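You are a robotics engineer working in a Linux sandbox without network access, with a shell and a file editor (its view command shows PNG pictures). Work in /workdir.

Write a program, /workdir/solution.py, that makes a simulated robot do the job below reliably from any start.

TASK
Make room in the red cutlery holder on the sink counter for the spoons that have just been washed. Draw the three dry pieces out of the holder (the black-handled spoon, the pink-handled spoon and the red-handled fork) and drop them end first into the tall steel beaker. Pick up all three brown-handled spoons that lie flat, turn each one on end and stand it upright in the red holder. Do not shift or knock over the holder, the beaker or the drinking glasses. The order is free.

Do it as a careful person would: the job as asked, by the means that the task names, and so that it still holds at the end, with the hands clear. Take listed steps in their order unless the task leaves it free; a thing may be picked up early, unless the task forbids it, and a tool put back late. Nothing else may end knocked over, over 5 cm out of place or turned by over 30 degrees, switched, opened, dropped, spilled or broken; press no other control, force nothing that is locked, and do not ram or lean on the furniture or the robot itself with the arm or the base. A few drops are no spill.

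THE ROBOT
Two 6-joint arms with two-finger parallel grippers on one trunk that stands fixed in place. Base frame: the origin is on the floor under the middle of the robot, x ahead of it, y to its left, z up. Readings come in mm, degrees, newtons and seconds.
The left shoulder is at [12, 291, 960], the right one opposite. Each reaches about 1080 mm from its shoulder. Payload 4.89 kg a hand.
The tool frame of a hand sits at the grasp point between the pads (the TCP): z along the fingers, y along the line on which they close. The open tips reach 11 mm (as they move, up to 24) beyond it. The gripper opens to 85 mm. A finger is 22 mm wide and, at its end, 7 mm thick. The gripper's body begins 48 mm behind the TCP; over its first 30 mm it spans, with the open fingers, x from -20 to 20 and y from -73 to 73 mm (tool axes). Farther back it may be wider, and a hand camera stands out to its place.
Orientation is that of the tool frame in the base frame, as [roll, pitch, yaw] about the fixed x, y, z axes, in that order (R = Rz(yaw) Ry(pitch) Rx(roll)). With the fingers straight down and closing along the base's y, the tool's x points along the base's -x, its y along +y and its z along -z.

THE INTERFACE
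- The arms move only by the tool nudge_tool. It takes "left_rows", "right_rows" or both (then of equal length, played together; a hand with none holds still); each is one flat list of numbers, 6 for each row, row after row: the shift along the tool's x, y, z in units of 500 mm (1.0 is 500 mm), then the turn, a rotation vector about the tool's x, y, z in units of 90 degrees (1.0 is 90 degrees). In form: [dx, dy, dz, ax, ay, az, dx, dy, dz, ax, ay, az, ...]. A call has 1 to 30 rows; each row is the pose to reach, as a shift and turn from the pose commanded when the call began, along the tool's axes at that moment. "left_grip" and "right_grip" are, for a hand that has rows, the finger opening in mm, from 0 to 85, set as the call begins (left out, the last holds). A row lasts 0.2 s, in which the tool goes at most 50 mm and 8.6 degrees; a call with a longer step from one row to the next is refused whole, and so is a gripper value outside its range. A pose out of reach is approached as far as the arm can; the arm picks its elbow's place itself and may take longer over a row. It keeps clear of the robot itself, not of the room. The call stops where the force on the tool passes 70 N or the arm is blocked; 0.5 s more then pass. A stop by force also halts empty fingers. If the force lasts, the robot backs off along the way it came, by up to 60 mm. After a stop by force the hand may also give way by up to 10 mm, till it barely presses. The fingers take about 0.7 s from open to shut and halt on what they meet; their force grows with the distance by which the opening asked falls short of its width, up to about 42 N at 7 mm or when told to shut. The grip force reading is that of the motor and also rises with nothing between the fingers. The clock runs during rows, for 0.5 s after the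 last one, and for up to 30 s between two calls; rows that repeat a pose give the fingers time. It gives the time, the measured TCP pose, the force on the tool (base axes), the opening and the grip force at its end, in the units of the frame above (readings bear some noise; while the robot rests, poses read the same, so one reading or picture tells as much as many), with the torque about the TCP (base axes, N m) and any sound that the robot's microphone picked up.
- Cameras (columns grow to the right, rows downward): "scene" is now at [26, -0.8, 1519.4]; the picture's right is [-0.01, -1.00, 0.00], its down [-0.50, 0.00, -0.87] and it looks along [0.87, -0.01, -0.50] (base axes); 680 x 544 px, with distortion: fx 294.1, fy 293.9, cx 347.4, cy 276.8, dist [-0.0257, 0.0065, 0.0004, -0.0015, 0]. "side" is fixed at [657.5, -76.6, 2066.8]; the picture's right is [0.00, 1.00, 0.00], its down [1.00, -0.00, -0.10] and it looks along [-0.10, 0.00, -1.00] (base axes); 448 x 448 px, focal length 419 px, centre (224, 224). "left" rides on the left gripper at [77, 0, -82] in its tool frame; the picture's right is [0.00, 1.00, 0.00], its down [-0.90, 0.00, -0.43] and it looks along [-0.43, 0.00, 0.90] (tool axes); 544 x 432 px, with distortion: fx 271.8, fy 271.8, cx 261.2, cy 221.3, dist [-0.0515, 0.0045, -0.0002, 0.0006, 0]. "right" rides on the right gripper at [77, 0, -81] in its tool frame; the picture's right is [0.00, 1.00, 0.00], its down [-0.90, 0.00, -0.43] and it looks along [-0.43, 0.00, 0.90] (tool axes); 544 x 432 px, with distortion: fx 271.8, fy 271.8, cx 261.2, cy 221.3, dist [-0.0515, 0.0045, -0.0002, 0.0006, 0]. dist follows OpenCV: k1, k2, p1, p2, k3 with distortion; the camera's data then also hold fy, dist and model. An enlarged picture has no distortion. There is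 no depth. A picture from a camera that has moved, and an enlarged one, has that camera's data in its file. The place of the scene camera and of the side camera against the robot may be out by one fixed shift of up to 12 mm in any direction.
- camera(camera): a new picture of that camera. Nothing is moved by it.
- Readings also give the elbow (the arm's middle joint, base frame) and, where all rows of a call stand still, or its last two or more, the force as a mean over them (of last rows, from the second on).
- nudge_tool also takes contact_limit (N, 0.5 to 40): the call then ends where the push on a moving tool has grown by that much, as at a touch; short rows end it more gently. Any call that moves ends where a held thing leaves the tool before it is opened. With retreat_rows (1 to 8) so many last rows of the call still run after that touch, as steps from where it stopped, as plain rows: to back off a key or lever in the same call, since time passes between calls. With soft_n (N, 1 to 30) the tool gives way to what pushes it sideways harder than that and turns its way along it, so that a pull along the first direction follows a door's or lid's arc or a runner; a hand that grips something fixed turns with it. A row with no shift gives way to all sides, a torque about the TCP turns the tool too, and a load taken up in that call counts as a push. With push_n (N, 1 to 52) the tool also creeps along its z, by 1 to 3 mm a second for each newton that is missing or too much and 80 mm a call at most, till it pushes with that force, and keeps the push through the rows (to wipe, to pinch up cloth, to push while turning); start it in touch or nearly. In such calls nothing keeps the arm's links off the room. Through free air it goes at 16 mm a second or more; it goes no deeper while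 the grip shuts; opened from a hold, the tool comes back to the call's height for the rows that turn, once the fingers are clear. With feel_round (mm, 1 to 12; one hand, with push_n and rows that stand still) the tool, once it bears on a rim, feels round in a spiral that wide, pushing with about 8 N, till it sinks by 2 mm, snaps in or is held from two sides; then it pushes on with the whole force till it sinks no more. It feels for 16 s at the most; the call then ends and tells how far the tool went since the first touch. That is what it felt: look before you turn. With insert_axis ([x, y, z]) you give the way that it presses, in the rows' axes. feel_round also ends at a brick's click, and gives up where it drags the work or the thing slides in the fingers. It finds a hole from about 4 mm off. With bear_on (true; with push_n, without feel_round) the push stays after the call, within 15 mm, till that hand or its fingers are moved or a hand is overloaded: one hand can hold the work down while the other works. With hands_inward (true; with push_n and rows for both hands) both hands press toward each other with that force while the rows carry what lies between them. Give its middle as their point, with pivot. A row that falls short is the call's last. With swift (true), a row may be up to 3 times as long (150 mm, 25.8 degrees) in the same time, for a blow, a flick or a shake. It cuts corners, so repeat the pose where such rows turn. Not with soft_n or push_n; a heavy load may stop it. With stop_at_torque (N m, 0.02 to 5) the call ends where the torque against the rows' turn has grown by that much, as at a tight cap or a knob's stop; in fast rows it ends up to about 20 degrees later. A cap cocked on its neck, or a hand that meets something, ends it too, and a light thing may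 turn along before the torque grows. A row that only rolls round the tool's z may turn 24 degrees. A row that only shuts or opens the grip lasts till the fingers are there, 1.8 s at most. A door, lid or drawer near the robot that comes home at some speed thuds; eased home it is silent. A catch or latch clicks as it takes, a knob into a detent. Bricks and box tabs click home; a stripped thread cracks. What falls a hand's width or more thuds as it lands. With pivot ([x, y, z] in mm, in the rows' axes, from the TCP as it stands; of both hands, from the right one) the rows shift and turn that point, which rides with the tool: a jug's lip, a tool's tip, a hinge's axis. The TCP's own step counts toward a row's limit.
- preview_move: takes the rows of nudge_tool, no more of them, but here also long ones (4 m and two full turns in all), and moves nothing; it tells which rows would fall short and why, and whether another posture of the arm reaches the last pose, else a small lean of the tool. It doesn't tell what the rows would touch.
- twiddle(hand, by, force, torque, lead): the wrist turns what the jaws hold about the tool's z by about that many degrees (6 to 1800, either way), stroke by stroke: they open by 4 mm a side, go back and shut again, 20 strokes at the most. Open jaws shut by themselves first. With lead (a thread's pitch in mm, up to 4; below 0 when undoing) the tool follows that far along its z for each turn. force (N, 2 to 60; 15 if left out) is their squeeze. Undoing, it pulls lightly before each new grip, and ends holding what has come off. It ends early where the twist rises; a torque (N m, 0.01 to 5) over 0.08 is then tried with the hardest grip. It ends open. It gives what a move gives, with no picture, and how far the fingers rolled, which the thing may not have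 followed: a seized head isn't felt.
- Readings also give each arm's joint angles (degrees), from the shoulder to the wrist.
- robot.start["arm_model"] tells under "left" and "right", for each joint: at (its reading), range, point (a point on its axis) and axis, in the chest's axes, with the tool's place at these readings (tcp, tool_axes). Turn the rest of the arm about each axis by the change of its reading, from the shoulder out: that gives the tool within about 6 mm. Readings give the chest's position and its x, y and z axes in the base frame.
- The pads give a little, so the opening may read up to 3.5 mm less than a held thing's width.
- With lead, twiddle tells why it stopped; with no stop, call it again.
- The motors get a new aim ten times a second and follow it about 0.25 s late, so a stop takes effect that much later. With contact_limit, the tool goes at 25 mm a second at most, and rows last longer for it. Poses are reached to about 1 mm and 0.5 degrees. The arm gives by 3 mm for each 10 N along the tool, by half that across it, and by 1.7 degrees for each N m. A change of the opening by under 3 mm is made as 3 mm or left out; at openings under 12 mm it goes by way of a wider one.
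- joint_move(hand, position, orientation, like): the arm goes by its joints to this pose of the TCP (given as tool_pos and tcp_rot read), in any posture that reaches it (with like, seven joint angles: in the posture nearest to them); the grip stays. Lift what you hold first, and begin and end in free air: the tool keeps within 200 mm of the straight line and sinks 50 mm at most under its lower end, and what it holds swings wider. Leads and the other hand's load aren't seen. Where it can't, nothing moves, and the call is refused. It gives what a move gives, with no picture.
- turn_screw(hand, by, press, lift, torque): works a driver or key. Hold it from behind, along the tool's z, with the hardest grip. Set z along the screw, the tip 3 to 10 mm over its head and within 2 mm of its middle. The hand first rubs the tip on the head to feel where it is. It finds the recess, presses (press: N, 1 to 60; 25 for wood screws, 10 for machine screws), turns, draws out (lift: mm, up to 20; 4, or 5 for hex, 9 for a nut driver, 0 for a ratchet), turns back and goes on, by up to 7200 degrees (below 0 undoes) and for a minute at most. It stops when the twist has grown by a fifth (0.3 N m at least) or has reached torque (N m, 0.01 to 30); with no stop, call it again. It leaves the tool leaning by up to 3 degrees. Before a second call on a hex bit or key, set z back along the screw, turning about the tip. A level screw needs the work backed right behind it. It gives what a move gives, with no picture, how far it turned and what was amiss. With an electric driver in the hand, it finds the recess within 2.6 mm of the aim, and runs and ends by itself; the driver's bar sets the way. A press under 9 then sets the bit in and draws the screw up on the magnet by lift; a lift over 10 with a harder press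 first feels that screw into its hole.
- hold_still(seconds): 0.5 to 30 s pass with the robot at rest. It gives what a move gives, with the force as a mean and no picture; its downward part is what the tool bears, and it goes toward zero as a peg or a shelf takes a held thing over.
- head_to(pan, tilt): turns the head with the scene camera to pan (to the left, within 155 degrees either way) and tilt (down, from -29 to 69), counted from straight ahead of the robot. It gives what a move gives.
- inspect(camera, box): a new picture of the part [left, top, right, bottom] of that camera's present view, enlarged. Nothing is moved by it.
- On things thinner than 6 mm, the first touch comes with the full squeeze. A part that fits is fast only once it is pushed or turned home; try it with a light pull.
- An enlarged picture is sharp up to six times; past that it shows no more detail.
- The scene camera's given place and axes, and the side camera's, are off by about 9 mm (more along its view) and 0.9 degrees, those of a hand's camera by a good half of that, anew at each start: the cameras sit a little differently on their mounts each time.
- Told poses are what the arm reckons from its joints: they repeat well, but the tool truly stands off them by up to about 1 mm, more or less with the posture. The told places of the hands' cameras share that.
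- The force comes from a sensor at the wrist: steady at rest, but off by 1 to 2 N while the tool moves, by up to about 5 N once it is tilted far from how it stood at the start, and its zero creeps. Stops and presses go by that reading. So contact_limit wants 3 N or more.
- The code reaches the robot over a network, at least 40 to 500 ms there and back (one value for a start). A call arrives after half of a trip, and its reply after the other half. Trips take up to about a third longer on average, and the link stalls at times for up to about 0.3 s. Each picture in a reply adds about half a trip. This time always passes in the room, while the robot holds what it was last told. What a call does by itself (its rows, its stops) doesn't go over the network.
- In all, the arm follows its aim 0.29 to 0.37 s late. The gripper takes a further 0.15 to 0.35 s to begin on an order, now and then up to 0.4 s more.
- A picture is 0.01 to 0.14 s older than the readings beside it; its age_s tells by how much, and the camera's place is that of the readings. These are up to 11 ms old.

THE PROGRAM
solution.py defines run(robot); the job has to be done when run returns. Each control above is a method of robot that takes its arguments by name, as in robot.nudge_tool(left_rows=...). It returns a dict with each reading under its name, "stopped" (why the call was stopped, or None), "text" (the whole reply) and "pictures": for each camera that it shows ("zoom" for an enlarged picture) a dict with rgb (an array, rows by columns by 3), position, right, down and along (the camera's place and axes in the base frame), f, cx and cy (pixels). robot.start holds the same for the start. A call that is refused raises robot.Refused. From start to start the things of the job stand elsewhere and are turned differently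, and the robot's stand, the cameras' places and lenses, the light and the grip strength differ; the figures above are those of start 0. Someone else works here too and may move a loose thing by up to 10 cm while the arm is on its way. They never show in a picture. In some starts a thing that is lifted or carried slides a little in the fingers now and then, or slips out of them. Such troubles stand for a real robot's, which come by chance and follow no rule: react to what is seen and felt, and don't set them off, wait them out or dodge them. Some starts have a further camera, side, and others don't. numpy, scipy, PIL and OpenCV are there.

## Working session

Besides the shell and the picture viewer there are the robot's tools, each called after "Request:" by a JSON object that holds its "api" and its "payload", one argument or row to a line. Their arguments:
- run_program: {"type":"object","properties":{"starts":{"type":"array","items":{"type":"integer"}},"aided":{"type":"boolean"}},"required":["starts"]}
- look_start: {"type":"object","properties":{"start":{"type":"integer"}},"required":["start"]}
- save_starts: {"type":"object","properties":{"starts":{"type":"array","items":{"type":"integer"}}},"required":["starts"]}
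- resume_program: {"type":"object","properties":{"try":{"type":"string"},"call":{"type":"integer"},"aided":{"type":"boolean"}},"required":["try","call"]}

Start 0 reads:
time: 0.0
left_tool_pos: [348.3, 170.8, 1320.5]
left_tcp_rot: [179.9, 0.1, -180.0]
left_contact_force: [0.0, 0.0, 0.0]
left_wrist_torque: [0.0, 0.0, 0.0]
left_opening: 85.1
left_finger_force: 0.1
left_joint angles: [20.3, -12.0, 0.0, 73.5, 61.6, 90.1, 20.3]
left_elbow: [-25.0, 443.9, 1376.0]
right_tool_pos: [366.4, -128.5, 1325.9]
right_tcp_rot: [179.9, 0.1, 179.9]
right_contact_force: [0.0, 0.0, 0.0]
right_wrist_torque: [0.0, 0.0, 0.0]
right_opening: 85.1
right_finger_force: 0.0
right_joint angles: [25.1, -6.1, 0.0, 68.0, 62.0, 89.9, 25.2]
right_elbow: [16.1, -433.0, 1382.8]
chest position: [0.0, 0.2, 960.0]
chest axes: [[1.0, 0.0, 0.0], [0.0, 1.0, 0.0], [0.0, 0.0, 1.0]]
head pan, tilt: [-0.4, 29.9]
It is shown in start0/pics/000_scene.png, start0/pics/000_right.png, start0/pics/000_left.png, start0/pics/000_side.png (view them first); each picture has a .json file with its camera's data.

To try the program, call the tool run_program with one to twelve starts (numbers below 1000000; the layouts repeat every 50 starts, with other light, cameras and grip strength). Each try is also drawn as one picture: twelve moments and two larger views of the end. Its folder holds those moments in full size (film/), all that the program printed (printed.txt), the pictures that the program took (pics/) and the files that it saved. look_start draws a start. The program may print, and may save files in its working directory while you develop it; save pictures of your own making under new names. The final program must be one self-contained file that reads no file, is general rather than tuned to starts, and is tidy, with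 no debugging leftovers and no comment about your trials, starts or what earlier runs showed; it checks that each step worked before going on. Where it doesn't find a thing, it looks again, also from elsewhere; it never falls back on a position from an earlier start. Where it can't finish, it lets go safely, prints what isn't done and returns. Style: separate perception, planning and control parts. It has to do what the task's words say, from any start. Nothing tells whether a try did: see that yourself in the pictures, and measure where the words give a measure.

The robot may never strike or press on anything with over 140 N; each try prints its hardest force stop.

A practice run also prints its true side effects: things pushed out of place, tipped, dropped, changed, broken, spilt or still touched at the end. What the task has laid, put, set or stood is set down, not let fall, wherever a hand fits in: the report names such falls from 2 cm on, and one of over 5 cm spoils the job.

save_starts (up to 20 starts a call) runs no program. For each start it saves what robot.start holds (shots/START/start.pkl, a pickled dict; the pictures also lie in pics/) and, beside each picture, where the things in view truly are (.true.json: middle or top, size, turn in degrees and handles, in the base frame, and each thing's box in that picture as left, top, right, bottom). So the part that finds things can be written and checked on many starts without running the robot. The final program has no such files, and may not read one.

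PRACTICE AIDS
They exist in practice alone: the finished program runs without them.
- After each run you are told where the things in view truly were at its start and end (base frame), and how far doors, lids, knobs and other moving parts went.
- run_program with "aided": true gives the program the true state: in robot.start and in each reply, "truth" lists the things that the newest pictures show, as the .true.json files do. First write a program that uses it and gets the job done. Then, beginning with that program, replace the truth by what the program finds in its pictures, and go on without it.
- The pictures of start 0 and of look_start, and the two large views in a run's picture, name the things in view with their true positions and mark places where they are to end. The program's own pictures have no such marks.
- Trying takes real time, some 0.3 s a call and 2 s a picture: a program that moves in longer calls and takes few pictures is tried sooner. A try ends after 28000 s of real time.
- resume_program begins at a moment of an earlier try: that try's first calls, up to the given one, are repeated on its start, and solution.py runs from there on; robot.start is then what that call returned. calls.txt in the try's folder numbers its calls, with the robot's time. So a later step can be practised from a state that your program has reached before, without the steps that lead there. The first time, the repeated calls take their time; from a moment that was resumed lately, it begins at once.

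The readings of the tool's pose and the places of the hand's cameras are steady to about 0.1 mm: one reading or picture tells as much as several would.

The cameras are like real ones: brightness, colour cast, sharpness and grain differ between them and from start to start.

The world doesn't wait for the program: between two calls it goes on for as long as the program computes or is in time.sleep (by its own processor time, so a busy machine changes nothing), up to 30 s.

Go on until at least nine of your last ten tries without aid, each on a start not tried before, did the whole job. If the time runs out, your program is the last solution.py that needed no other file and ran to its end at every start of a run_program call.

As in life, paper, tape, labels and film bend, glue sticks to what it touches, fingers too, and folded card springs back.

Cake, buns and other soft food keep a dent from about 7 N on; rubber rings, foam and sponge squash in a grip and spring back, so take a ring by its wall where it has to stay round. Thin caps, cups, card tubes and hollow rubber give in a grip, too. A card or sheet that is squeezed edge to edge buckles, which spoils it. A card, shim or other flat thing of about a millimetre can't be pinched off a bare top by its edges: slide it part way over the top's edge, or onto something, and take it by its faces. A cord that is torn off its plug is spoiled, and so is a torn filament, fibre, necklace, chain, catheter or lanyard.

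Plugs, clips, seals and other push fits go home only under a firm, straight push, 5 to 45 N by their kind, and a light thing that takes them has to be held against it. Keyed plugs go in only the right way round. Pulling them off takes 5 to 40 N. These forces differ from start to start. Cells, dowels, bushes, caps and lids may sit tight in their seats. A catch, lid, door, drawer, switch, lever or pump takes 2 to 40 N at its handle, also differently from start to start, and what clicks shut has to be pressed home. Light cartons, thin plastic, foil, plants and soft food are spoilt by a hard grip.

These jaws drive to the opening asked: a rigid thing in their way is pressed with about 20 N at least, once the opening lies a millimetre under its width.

```bash
cd /workdir; ls -laR . | head -50; cat start0/pics/*.json; nproc; free -g; python3 -c "import cv2, numpy, scipy; print(cv2.__version__, numpy.__version__, scipy.__version__)"; pip list 2>/dev/null
```

```text
.:
total 16
drwxr-xr-x  4 agent agent 4096 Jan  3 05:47 .
drwxr-xr-x 22 root  root  4096 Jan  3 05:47 ..
drwxr-xr-x  2 agent agent 4096 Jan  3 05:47 pics
drwxr-xr-x  3 agent agent 4096 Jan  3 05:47 start0

./pics:
total 8
drwxr-xr-x 2 agent agent 4096 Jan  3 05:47 .
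drwxr-xr-x 4 agent agent 4096 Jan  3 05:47 ..

./start0:
total 12
drwxr-xr-x 3 agent agent 4096 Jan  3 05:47 .
drwxr-xr-x 4 agent agent 4096 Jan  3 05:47 ..
drwxr-xr-x 2 agent agent 4096 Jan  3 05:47 pics

./start0/pics:
total 1380
drwxr-xr-x 2 agent agent   4096 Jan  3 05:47 .
drwxr-xr-x 3 agent agent   4096 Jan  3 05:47 ..
-rw-r--r-- 1 agent agent    272 Jan  1  1970 000_left.json
-rw-r--r-- 1 agent agent 312125 Jan  1  1970 000_left.png
-rw-r--r-- 1 agent agent    272 Jan  1  1970 000_right.json
-rw-r--r-- 1 agent agent 306109 Jan  1  1970 000_right.png
-rw-r--r-- 1 agent agent    270 Jan  1  1970 000_scene.json
-rw-r--r-- 1 agent agent 455493 Jan  1  1970 000_scene.png
-rw-r--r-- 1 agent agent    192 Jan  1  1970 000_side.json
-rw-r--r-- 1 agent agent 305848 Jan  1  1970 000_side.png
{"position": [270.8, 171.7, 1401.7], "right": [-0.0004, 1.0, 0.0011], "down": [0.9016, -0.0002, 0.4326], "along": [0.4326, 0.001, -0.9016], "f": 271.8, "cx": 261.2, "cy": 221.3, "fy": 271.8, "dist": [-0.0515, 0.0045, -0.0002, 0.0006, 0], "model": "radial", "age_s": 0.018}{"position": [288.7, -129.3, 1407.2], "right": [0.0015, 1.0, 0.0017], "down": [0.9013, -0.002, 0.4332], "along": [0.4332, 0.0009, -0.9013], "f": 271.8, "cx": 261.2, "cy": 221.3, "fy": 271.8, "dist": [-0.0515, 0.0045, -0.0002, 0.0006, 0], "model": "radial", "age_s": 0.022}{"position": [26.0, -0.8, 1519.4], "right": [-0.0075, -1.0, 0.0], "down": [-0.4989, 0.0037, -0.8666], "along": [0.8666, -0.0065, -0.499], "f": 294.1, "cx": 347.4, "cy": 276.8, "fy": 293.9, "dist": [-0.0257, 0.0065, 0.0004, -0.0015, 0], "model": "radial", "age_s": 0.036}{"position": [657.5, -76.6, 2066.8], "right": [0.0005, 1.0, 0.0], "down": [0.9953, -0.0005, -0.0968], "along": [-0.0968, 0.0001, -0.9953], "f": 418.8, "cx": 224.0, "cy": 224.0, "age_s": 0.051}2
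               total        used        free      shared  buff/cache   available
Mem:               3           0           3           0           0           3
Swap:              0           0           0
4.12.0 2.3.5 1.16.1
```

View /workdir/start0/pics/000_scene.png

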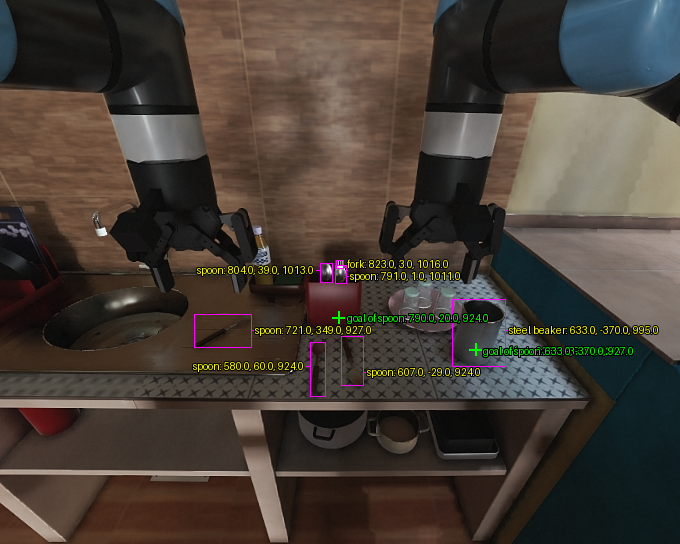

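View /workdir/start0/pics/000_right.png

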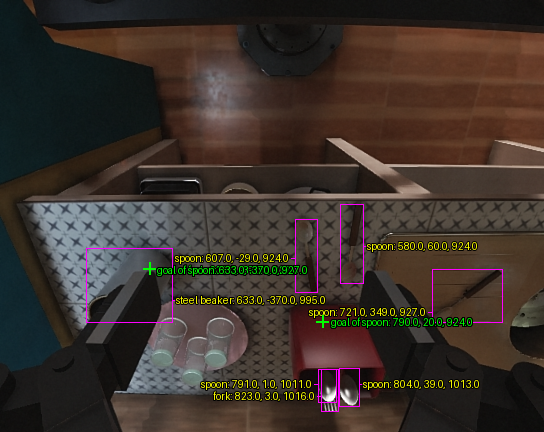

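View /workdir/start0/pics/000_left.png

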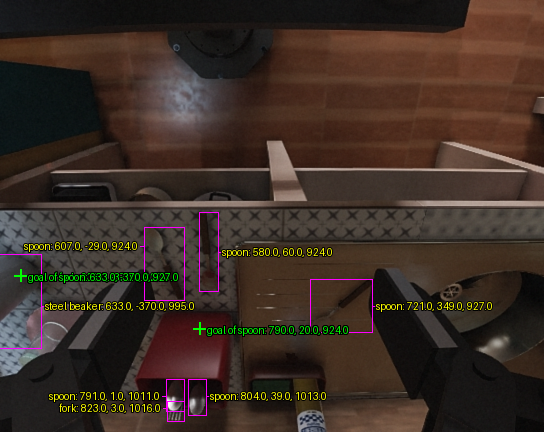

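View /workdir/start0/pics/000_side.png

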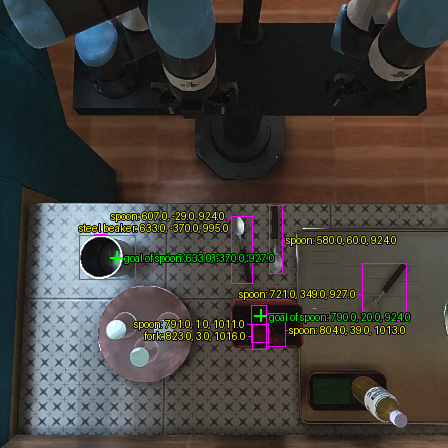

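Request:
{"api": "save_starts", "payload": {
  "starts": [0,1,2,3,4,5,6,7,8,9,10,11,12,13,14,15,16,17,18,19]
}}

```text
shots/0: start.pkl, pics/000_scene.true.json, pics/000_right.true.json, pics/000_left.true.json, pics/000_side.true.json
shots/1: start.pkl, pics/000_scene.true.json, pics/000_right.true.json, pics/000_left.true.json, pics/000_side.true.json
shots/2: start.pkl, pics/000_scene.true.json, pics/000_right.true.json, pics/000_left.true.json, pics/000_side.true.json
shots/3: start.pkl, pics/000_scene.true.json, pics/000_right.true.json, pics/000_left.true.json, pics/000_side.true.json
shots/4: start.pkl, pics/000_scene.true.json, pics/000_right.true.json, pics/000_left.true.json, pics/000_side.true.json
shots/5: start.pkl, pics/000_scene.true.json, pics/000_right.true.json, pics/000_left.true.json, pics/000_side.true.json
shots/6: start.pkl, pics/000_scene.true.json, pics/000_right.true.json, pics/000_left.true.json, pics/000_side.true.json
shots/7: start.pkl, pics/000_scene.true.json, pics/000_right.true.json, pics/000_left.true.json, pics/000_side.true.json
shots/8: start.pkl, pics/000_scene.true.json, pics/000_right.true.json, pics/000_left.true.json, pics/000_side.true.json
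shots/9: start.pkl, pics/000_scene.true.json, pics/000_right.true.json, pics/000_left.true.json, pics/000_side.true.json
shots/10: start.pkl, pics/000_scene.true.json, pics/000_right.true.json, pics/000_left.true.json, pics/000_side.true.json
shots/11: start.pkl, pics/000_scene.true.json, pics/000_right.true.json, pics/000_left.true.json, pics/000_side.true.json
shots/12: start.pkl, pics/000_scene.true.json, pics/000_right.true.json, pics/000_left.true.json, pics/000_side.true.json
shots/13: start.pkl, pics/000_scene.true.json, pics/000_right.true.json, pics/000_left.true.json, pics/000_side.true.json
shots/14: start.pkl, pics/000_scene.true.json, pics/000_right.true.json, pics/000_left.true.json, pics/000_side.true.json
shots/15: start.pkl, pics/000_scene.true.json, pics/000_right.true.json, pics/000_left.true.json, pics/000_side.true.json
shots/16: start.pkl, pics/000_scene.true.json, pics/000_right.true.json, pics/000_left.true.json, pics/000_side.true.json
shots/17: start.pkl, pics/000_scene.true.json, pics/000_right.true.json, pics/000_left.true.json, pics/000_side.true.json
shots/18: start.pkl, pics/000_scene.true.json, pics/000_right.true.json, pics/000_left.true.json, pics/000_side.true.json
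shots/19: start.pkl, pics/000_scene.true.json, pics/000_right.true.json, pics/000_left.true.json, pics/000_side.true.json
```

```bash
cd /workdir; ls -R shots/0; cat shots/0/pics/000_side.true.json; echo; python3 -c "
import pickle
d=pickle.load(open('shots/0/start.pkl','rb'))
for k,v in d.items():
    if k=='pictures':
        for c,p in v.items(): print(c,{a:(b if a!='rgb' else b.shape) for a,b in p.items()})
    else: print(k,':',v)
"
```

```text
shots/0:
pics
start.pkl

shots/0/pics:
000_left.json
000_left.png
000_left.true.json
000_right.json
000_right.png
000_right.true.json
000_scene.json
000_scene.png
000_scene.true.json
000_side.json
000_side.png
000_side.true.json
{"time_s": 0.0, "things": [{"name": "spoon", "centre": [791.0, 1.0, 1011.0], "size": [185.0, 30.0, 8.0], "yaw": -1.0, "tilt": 67, "foot_top_z": [924.0, 1098.0], "box": [251, 305, 266, 342]}, {"name": "steel beaker", "centre": [633.0, -370.0, 995.0], "size": [100.0, 100.0, 150.0], "yaw": -99.0, "tilt": 0, "foot_top_z": [920.0, 1070.0], "box": [79, 235, 135, 279]}, {"name": "fork", "centre": [823.0, 3.0, 1016.0], "size": [185.0, 19.0, 8.0], "yaw": 0.0, "tilt": 83, "foot_top_z": [924.0, 1108.0], "box": [252, 324, 266, 349]}, {"name": "spoon", "centre": [804.0, 39.0, 1013.0], "size": [185.0, 30.0, 8.0], "yaw": 16.0, "tilt": 71, "foot_top_z": [924.0, 1102.0], "box": [268, 313, 285, 346]}, {"name": "spoon", "centre": [721.0, 349.0, 927.0], "size": [185.0, 30.0, 8.0], "yaw": -39.0, "tilt": 0, "foot_top_z": [923.0, 931.0], "box": [362, 263, 406, 320]}, {"name": "cutlery holder", "top": [790.0, 20.0, 924.0], "size": [150.0, 80.0], "yaw": -90.0}, {"name": "spoon", "centre": [580.0, 60.0, 924.0], "size": [185.0, 30.0, 8.0], "yaw": 0.0, "tilt": 0, "foot_top_z": [920.0, 928.0], "box": [269, 205, 282, 273]}, {"name":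 "spoon", "centre": [607.0, -29.0, 924.0], "size": [185.0, 30.0, 8.0], "yaw": -168.0, "tilt": 0, "foot_top_z": [920.0, 928.0], "box": [231, 216, 252, 283]}]}
stopped : None
text : time: 0.0
left_tool_pos: [348.3, 170.8, 1320.5]
left_tcp_rot: [179.9, 0.1, -180.0]
left_contact_force: [0.0, 0.0, 0.0]
left_wrist_torque: [0.0, 0.0, 0.0]
left_opening: 85.1
left_finger_force: 0.1
left_joint angles: [20.3, -12.0, 0.0, 73.5, 61.6, 90.1, 20.3]
left_elbow: [-25.0, 443.9, 1376.0]
right_tool_pos: [366.4, -128.5, 1325.9]
right_tcp_rot: [179.9, 0.1, 179.9]
right_contact_force: [0.0, 0.0, 0.0]
right_wrist_torque: [0.0, 0.0, 0.0]
right_opening: 85.1
right_finger_force: 0.0
right_joint angles: [25.1, -6.1, 0.0, 68.0, 62.0, 89.9, 25.2]
right_elbow: [16.1, -433.0, 1382.8]
chest position: [0.0, 0.2, 960.0]
chest axes: [[1.0, 0.0, 0.0], [0.0, 1.0, 0.0], [0.0, 0.0, 1.0]]
head pan, tilt: [-0.4, 29.9]
time : 0.0
left_tool_pos : [348.3, 170.8, 1320.5]
left_tcp_rot : [179.9, 0.1, -180.0]
left_contact_force : [0.0, 0.0, 0.0]
left_wrist_torque : [0.0, 0.0, 0.0]
left_opening : 85.1
left_finger_force : 0.1
left_joint angles : [20.3, -12.0, 0.0, 73.5, 61.6, 90.1, 20.3]
left_elbow : [-25.0, 443.9, 1376.0]
right_tool_pos : [366.4, -128.5, 1325.9]
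right_tcp_rot : [179.9, 0.1, 179.9]
right_contact_force : [0.0, 0.0, 0.0]
right_wrist_torque : [0.0, 0.0, 0.0]
right_opening : 85.1
right_finger_force : 0.0
right_joint angles : [25.1, -6.1, 0.0, 68.0, 62.0, 89.9, 25.2]
right_elbow : [16.1, -433.0, 1382.8]
chest position : [0.0, 0.2, 960.0]
chest axes : [[1.0, 0.0, 0.0], [0.0, 1.0, 0.0], [0.0, 0.0, 1.0]]
head pan, tilt : [-0.4, 29.9]
scene {'position': array([ 2.6000e+01, -8.0000e-01,  1.5194e+03]), 'right': array([-0.0075, -1.    ,  0.    ]), 'down': array([-0.4989,  0.0037, -0.8666]), 'along': array([ 0.8666, -0.0065, -0.499 ]), 'f': 294.1, 'cx': 347.4, 'cy': 276.8, 'fy': 293.9, 'dist': array([-0.0257,  0.0065,  0.0004, -0.0015,  0.    ]), 'model': 'radial', 'age_s': 0.036, 'rgb': (544, 680, 3)}
right {'position': array([ 288.7, -129.3, 1407.2]), 'right': array([0.0015, 1.    , 0.0017]), 'down': array([ 0.9013, -0.002 ,  0.4332]), 'along': array([ 4.332e-01,  9.000e-04, -9.013e-01]), 'f': 271.8, 'cx': 261.2, 'cy': 221.3, 'fy': 271.8, 'dist': array([-0.0515,  0.0045, -0.0002,  0.0006,  0.    ]), 'model': 'radial', 'age_s': 0.022, 'rgb': (432, 544, 3)}
left {'position': array([ 270.8,  171.7, 1401.7]), 'right': array([-4.0e-04,  1.0e+00,  1.1e-03]), 'down': array([ 9.016e-01, -2.000e-04,  4.326e-01]), 'along': array([ 0.4326,  0.001 , -0.9016]), 'f': 271.8, 'cx': 261.2, 'cy': 221.3, 'fy': 271.8, 'dist': array([-0.0515,  0.0045, -0.0002,  0.0006,  0.    ]), 'model': 'radial', 'age_s': 0.018, 'rgb': (432, 544, 3)}
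side {'position': array([ 657.5,  -76.6, 2066.8]), 'right': array([5.e-04, 1.e+00, 0.e+00]), 'down': array([ 9.953e-01, -5.000e-04, -9.680e-02]), 'along': array([-9.680e-02,  1.000e-04, -9.953e-01]), 'f': 418.8, 'cx': 224.0, 'cy': 224.0, 'age_s': 0.051, 'rgb': (448, 448, 3)}
arm_model : {'left': {'at': [20.31, -11.98, 0.0, 73.53, 61.61, 90.12, 20.27], 'range': [[-170.0, 170.0], [-95.0, 112.0], [0.0, 0.0], [2.0, 164.0], [-66.0, 273.0], [-170.0, 170.0], [-175.0, 175.0]], 'point': [[60.0, 420.0, 0.0], [12.1, 290.6, 0.0], [12.1, 290.6, 0.0], [-25.1, 444.0, 415.8], [298.1, 324.4, 602.4], [254.0, 205.3, 602.4], [348.0, 170.7, 502.5]], 'axis': [[0.0, 0.0, -1.0], [0.3471, 0.9378, 0.0], [0.0, 0.0, 0.0], [0.3471, 0.9378, 0.0], [-0.3471, -0.9378, 0.0], [0.9378, -0.3471, 0.0009], [-0.0016, -0.0017, 1.0]], 'slides': [False, False, False, False, False, False, False], 'tcp': [348.2, 171.0, 360.5], 'tool_axes': [[-1.0, 0.0006, -0.0016], [0.0006, 1.0, 0.0017], [0.0016, 0.0017, -1.0]]}, 'right': {'at': [25.05, -6.13, 0.0, 67.98, 62.03, 89.93, 25.17], 'range': [[-170.0, 170.0], [-95.0, 112.0], [0.0, 0.0], [2.0, 164.0], [-66.0, 273.0], [-170.0, 170.0], [-175.0, 175.0]], 'point': [[60.0, -420.0, 0.0], [1.6, -295.0, 0.0], [1.6, -295.0, 0.0], [15.9, -432.9, 422.6], [329.0, -286.5, 607.5], [275.3, -171.5, 607.5], [366.1, -128.9, 507.8]], 'axis': [[0.0, 0.0, 1.0], [-0.4235, 0.9059, 0.0], [0.0, 0.0, 0.0], [-0.4235, 0.9059, 0.0], [0.4235, -0.9059, 0.0], [-0.9059, -0.4234, -0.0031], [0.0023, 0.0025, -1.0]], 'slides': [False, False, False, False, False, False, False], 'tcp': [366.4, -128.5, 365.8], 'tool_axes': [[-1.0, 0.0021, -0.0023], [0.0021, 1.0, 0.0025], [0.0023, 0.0025, -1.0]]}}
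```

Request:
{"api": "save_starts", "payload": {
  "starts": [20,21,22,23,24,25,26,27,28,29]
}}

```text
shots/20: start.pkl, pics/000_scene.true.json, pics/000_right.true.json, pics/000_left.true.json, pics/000_side.true.json
shots/21: start.pkl, pics/000_scene.true.json, pics/000_right.true.json, pics/000_left.true.json, pics/000_side.true.json
shots/22: start.pkl, pics/000_scene.true.json, pics/000_right.true.json, pics/000_left.true.json, pics/000_side.true.json
shots/23: start.pkl, pics/000_scene.true.json, pics/000_right.true.json, pics/000_left.true.json, pics/000_side.true.json
shots/24: start.pkl, pics/000_scene.true.json, pics/000_right.true.json, pics/000_left.true.json, pics/000_side.true.json
shots/25: start.pkl, pics/000_scene.true.json, pics/000_right.true.json, pics/000_left.true.json, pics/000_side.true.json
shots/26: start.pkl, pics/000_scene.true.json, pics/000_right.true.json, pics/000_left.true.json, pics/000_side.true.json
shots/27: start.pkl, pics/000_scene.true.json, pics/000_right.true.json, pics/000_left.true.json, pics/000_side.true.json
shots/28: start.pkl, pics/000_scene.true.json, pics/000_right.true.json, pics/000_left.true.json, pics/000_side.true.json
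shots/29: start.pkl, pics/000_scene.true.json, pics/000_right.true.json, pics/000_left.true.json, pics/000_side.true.json
```

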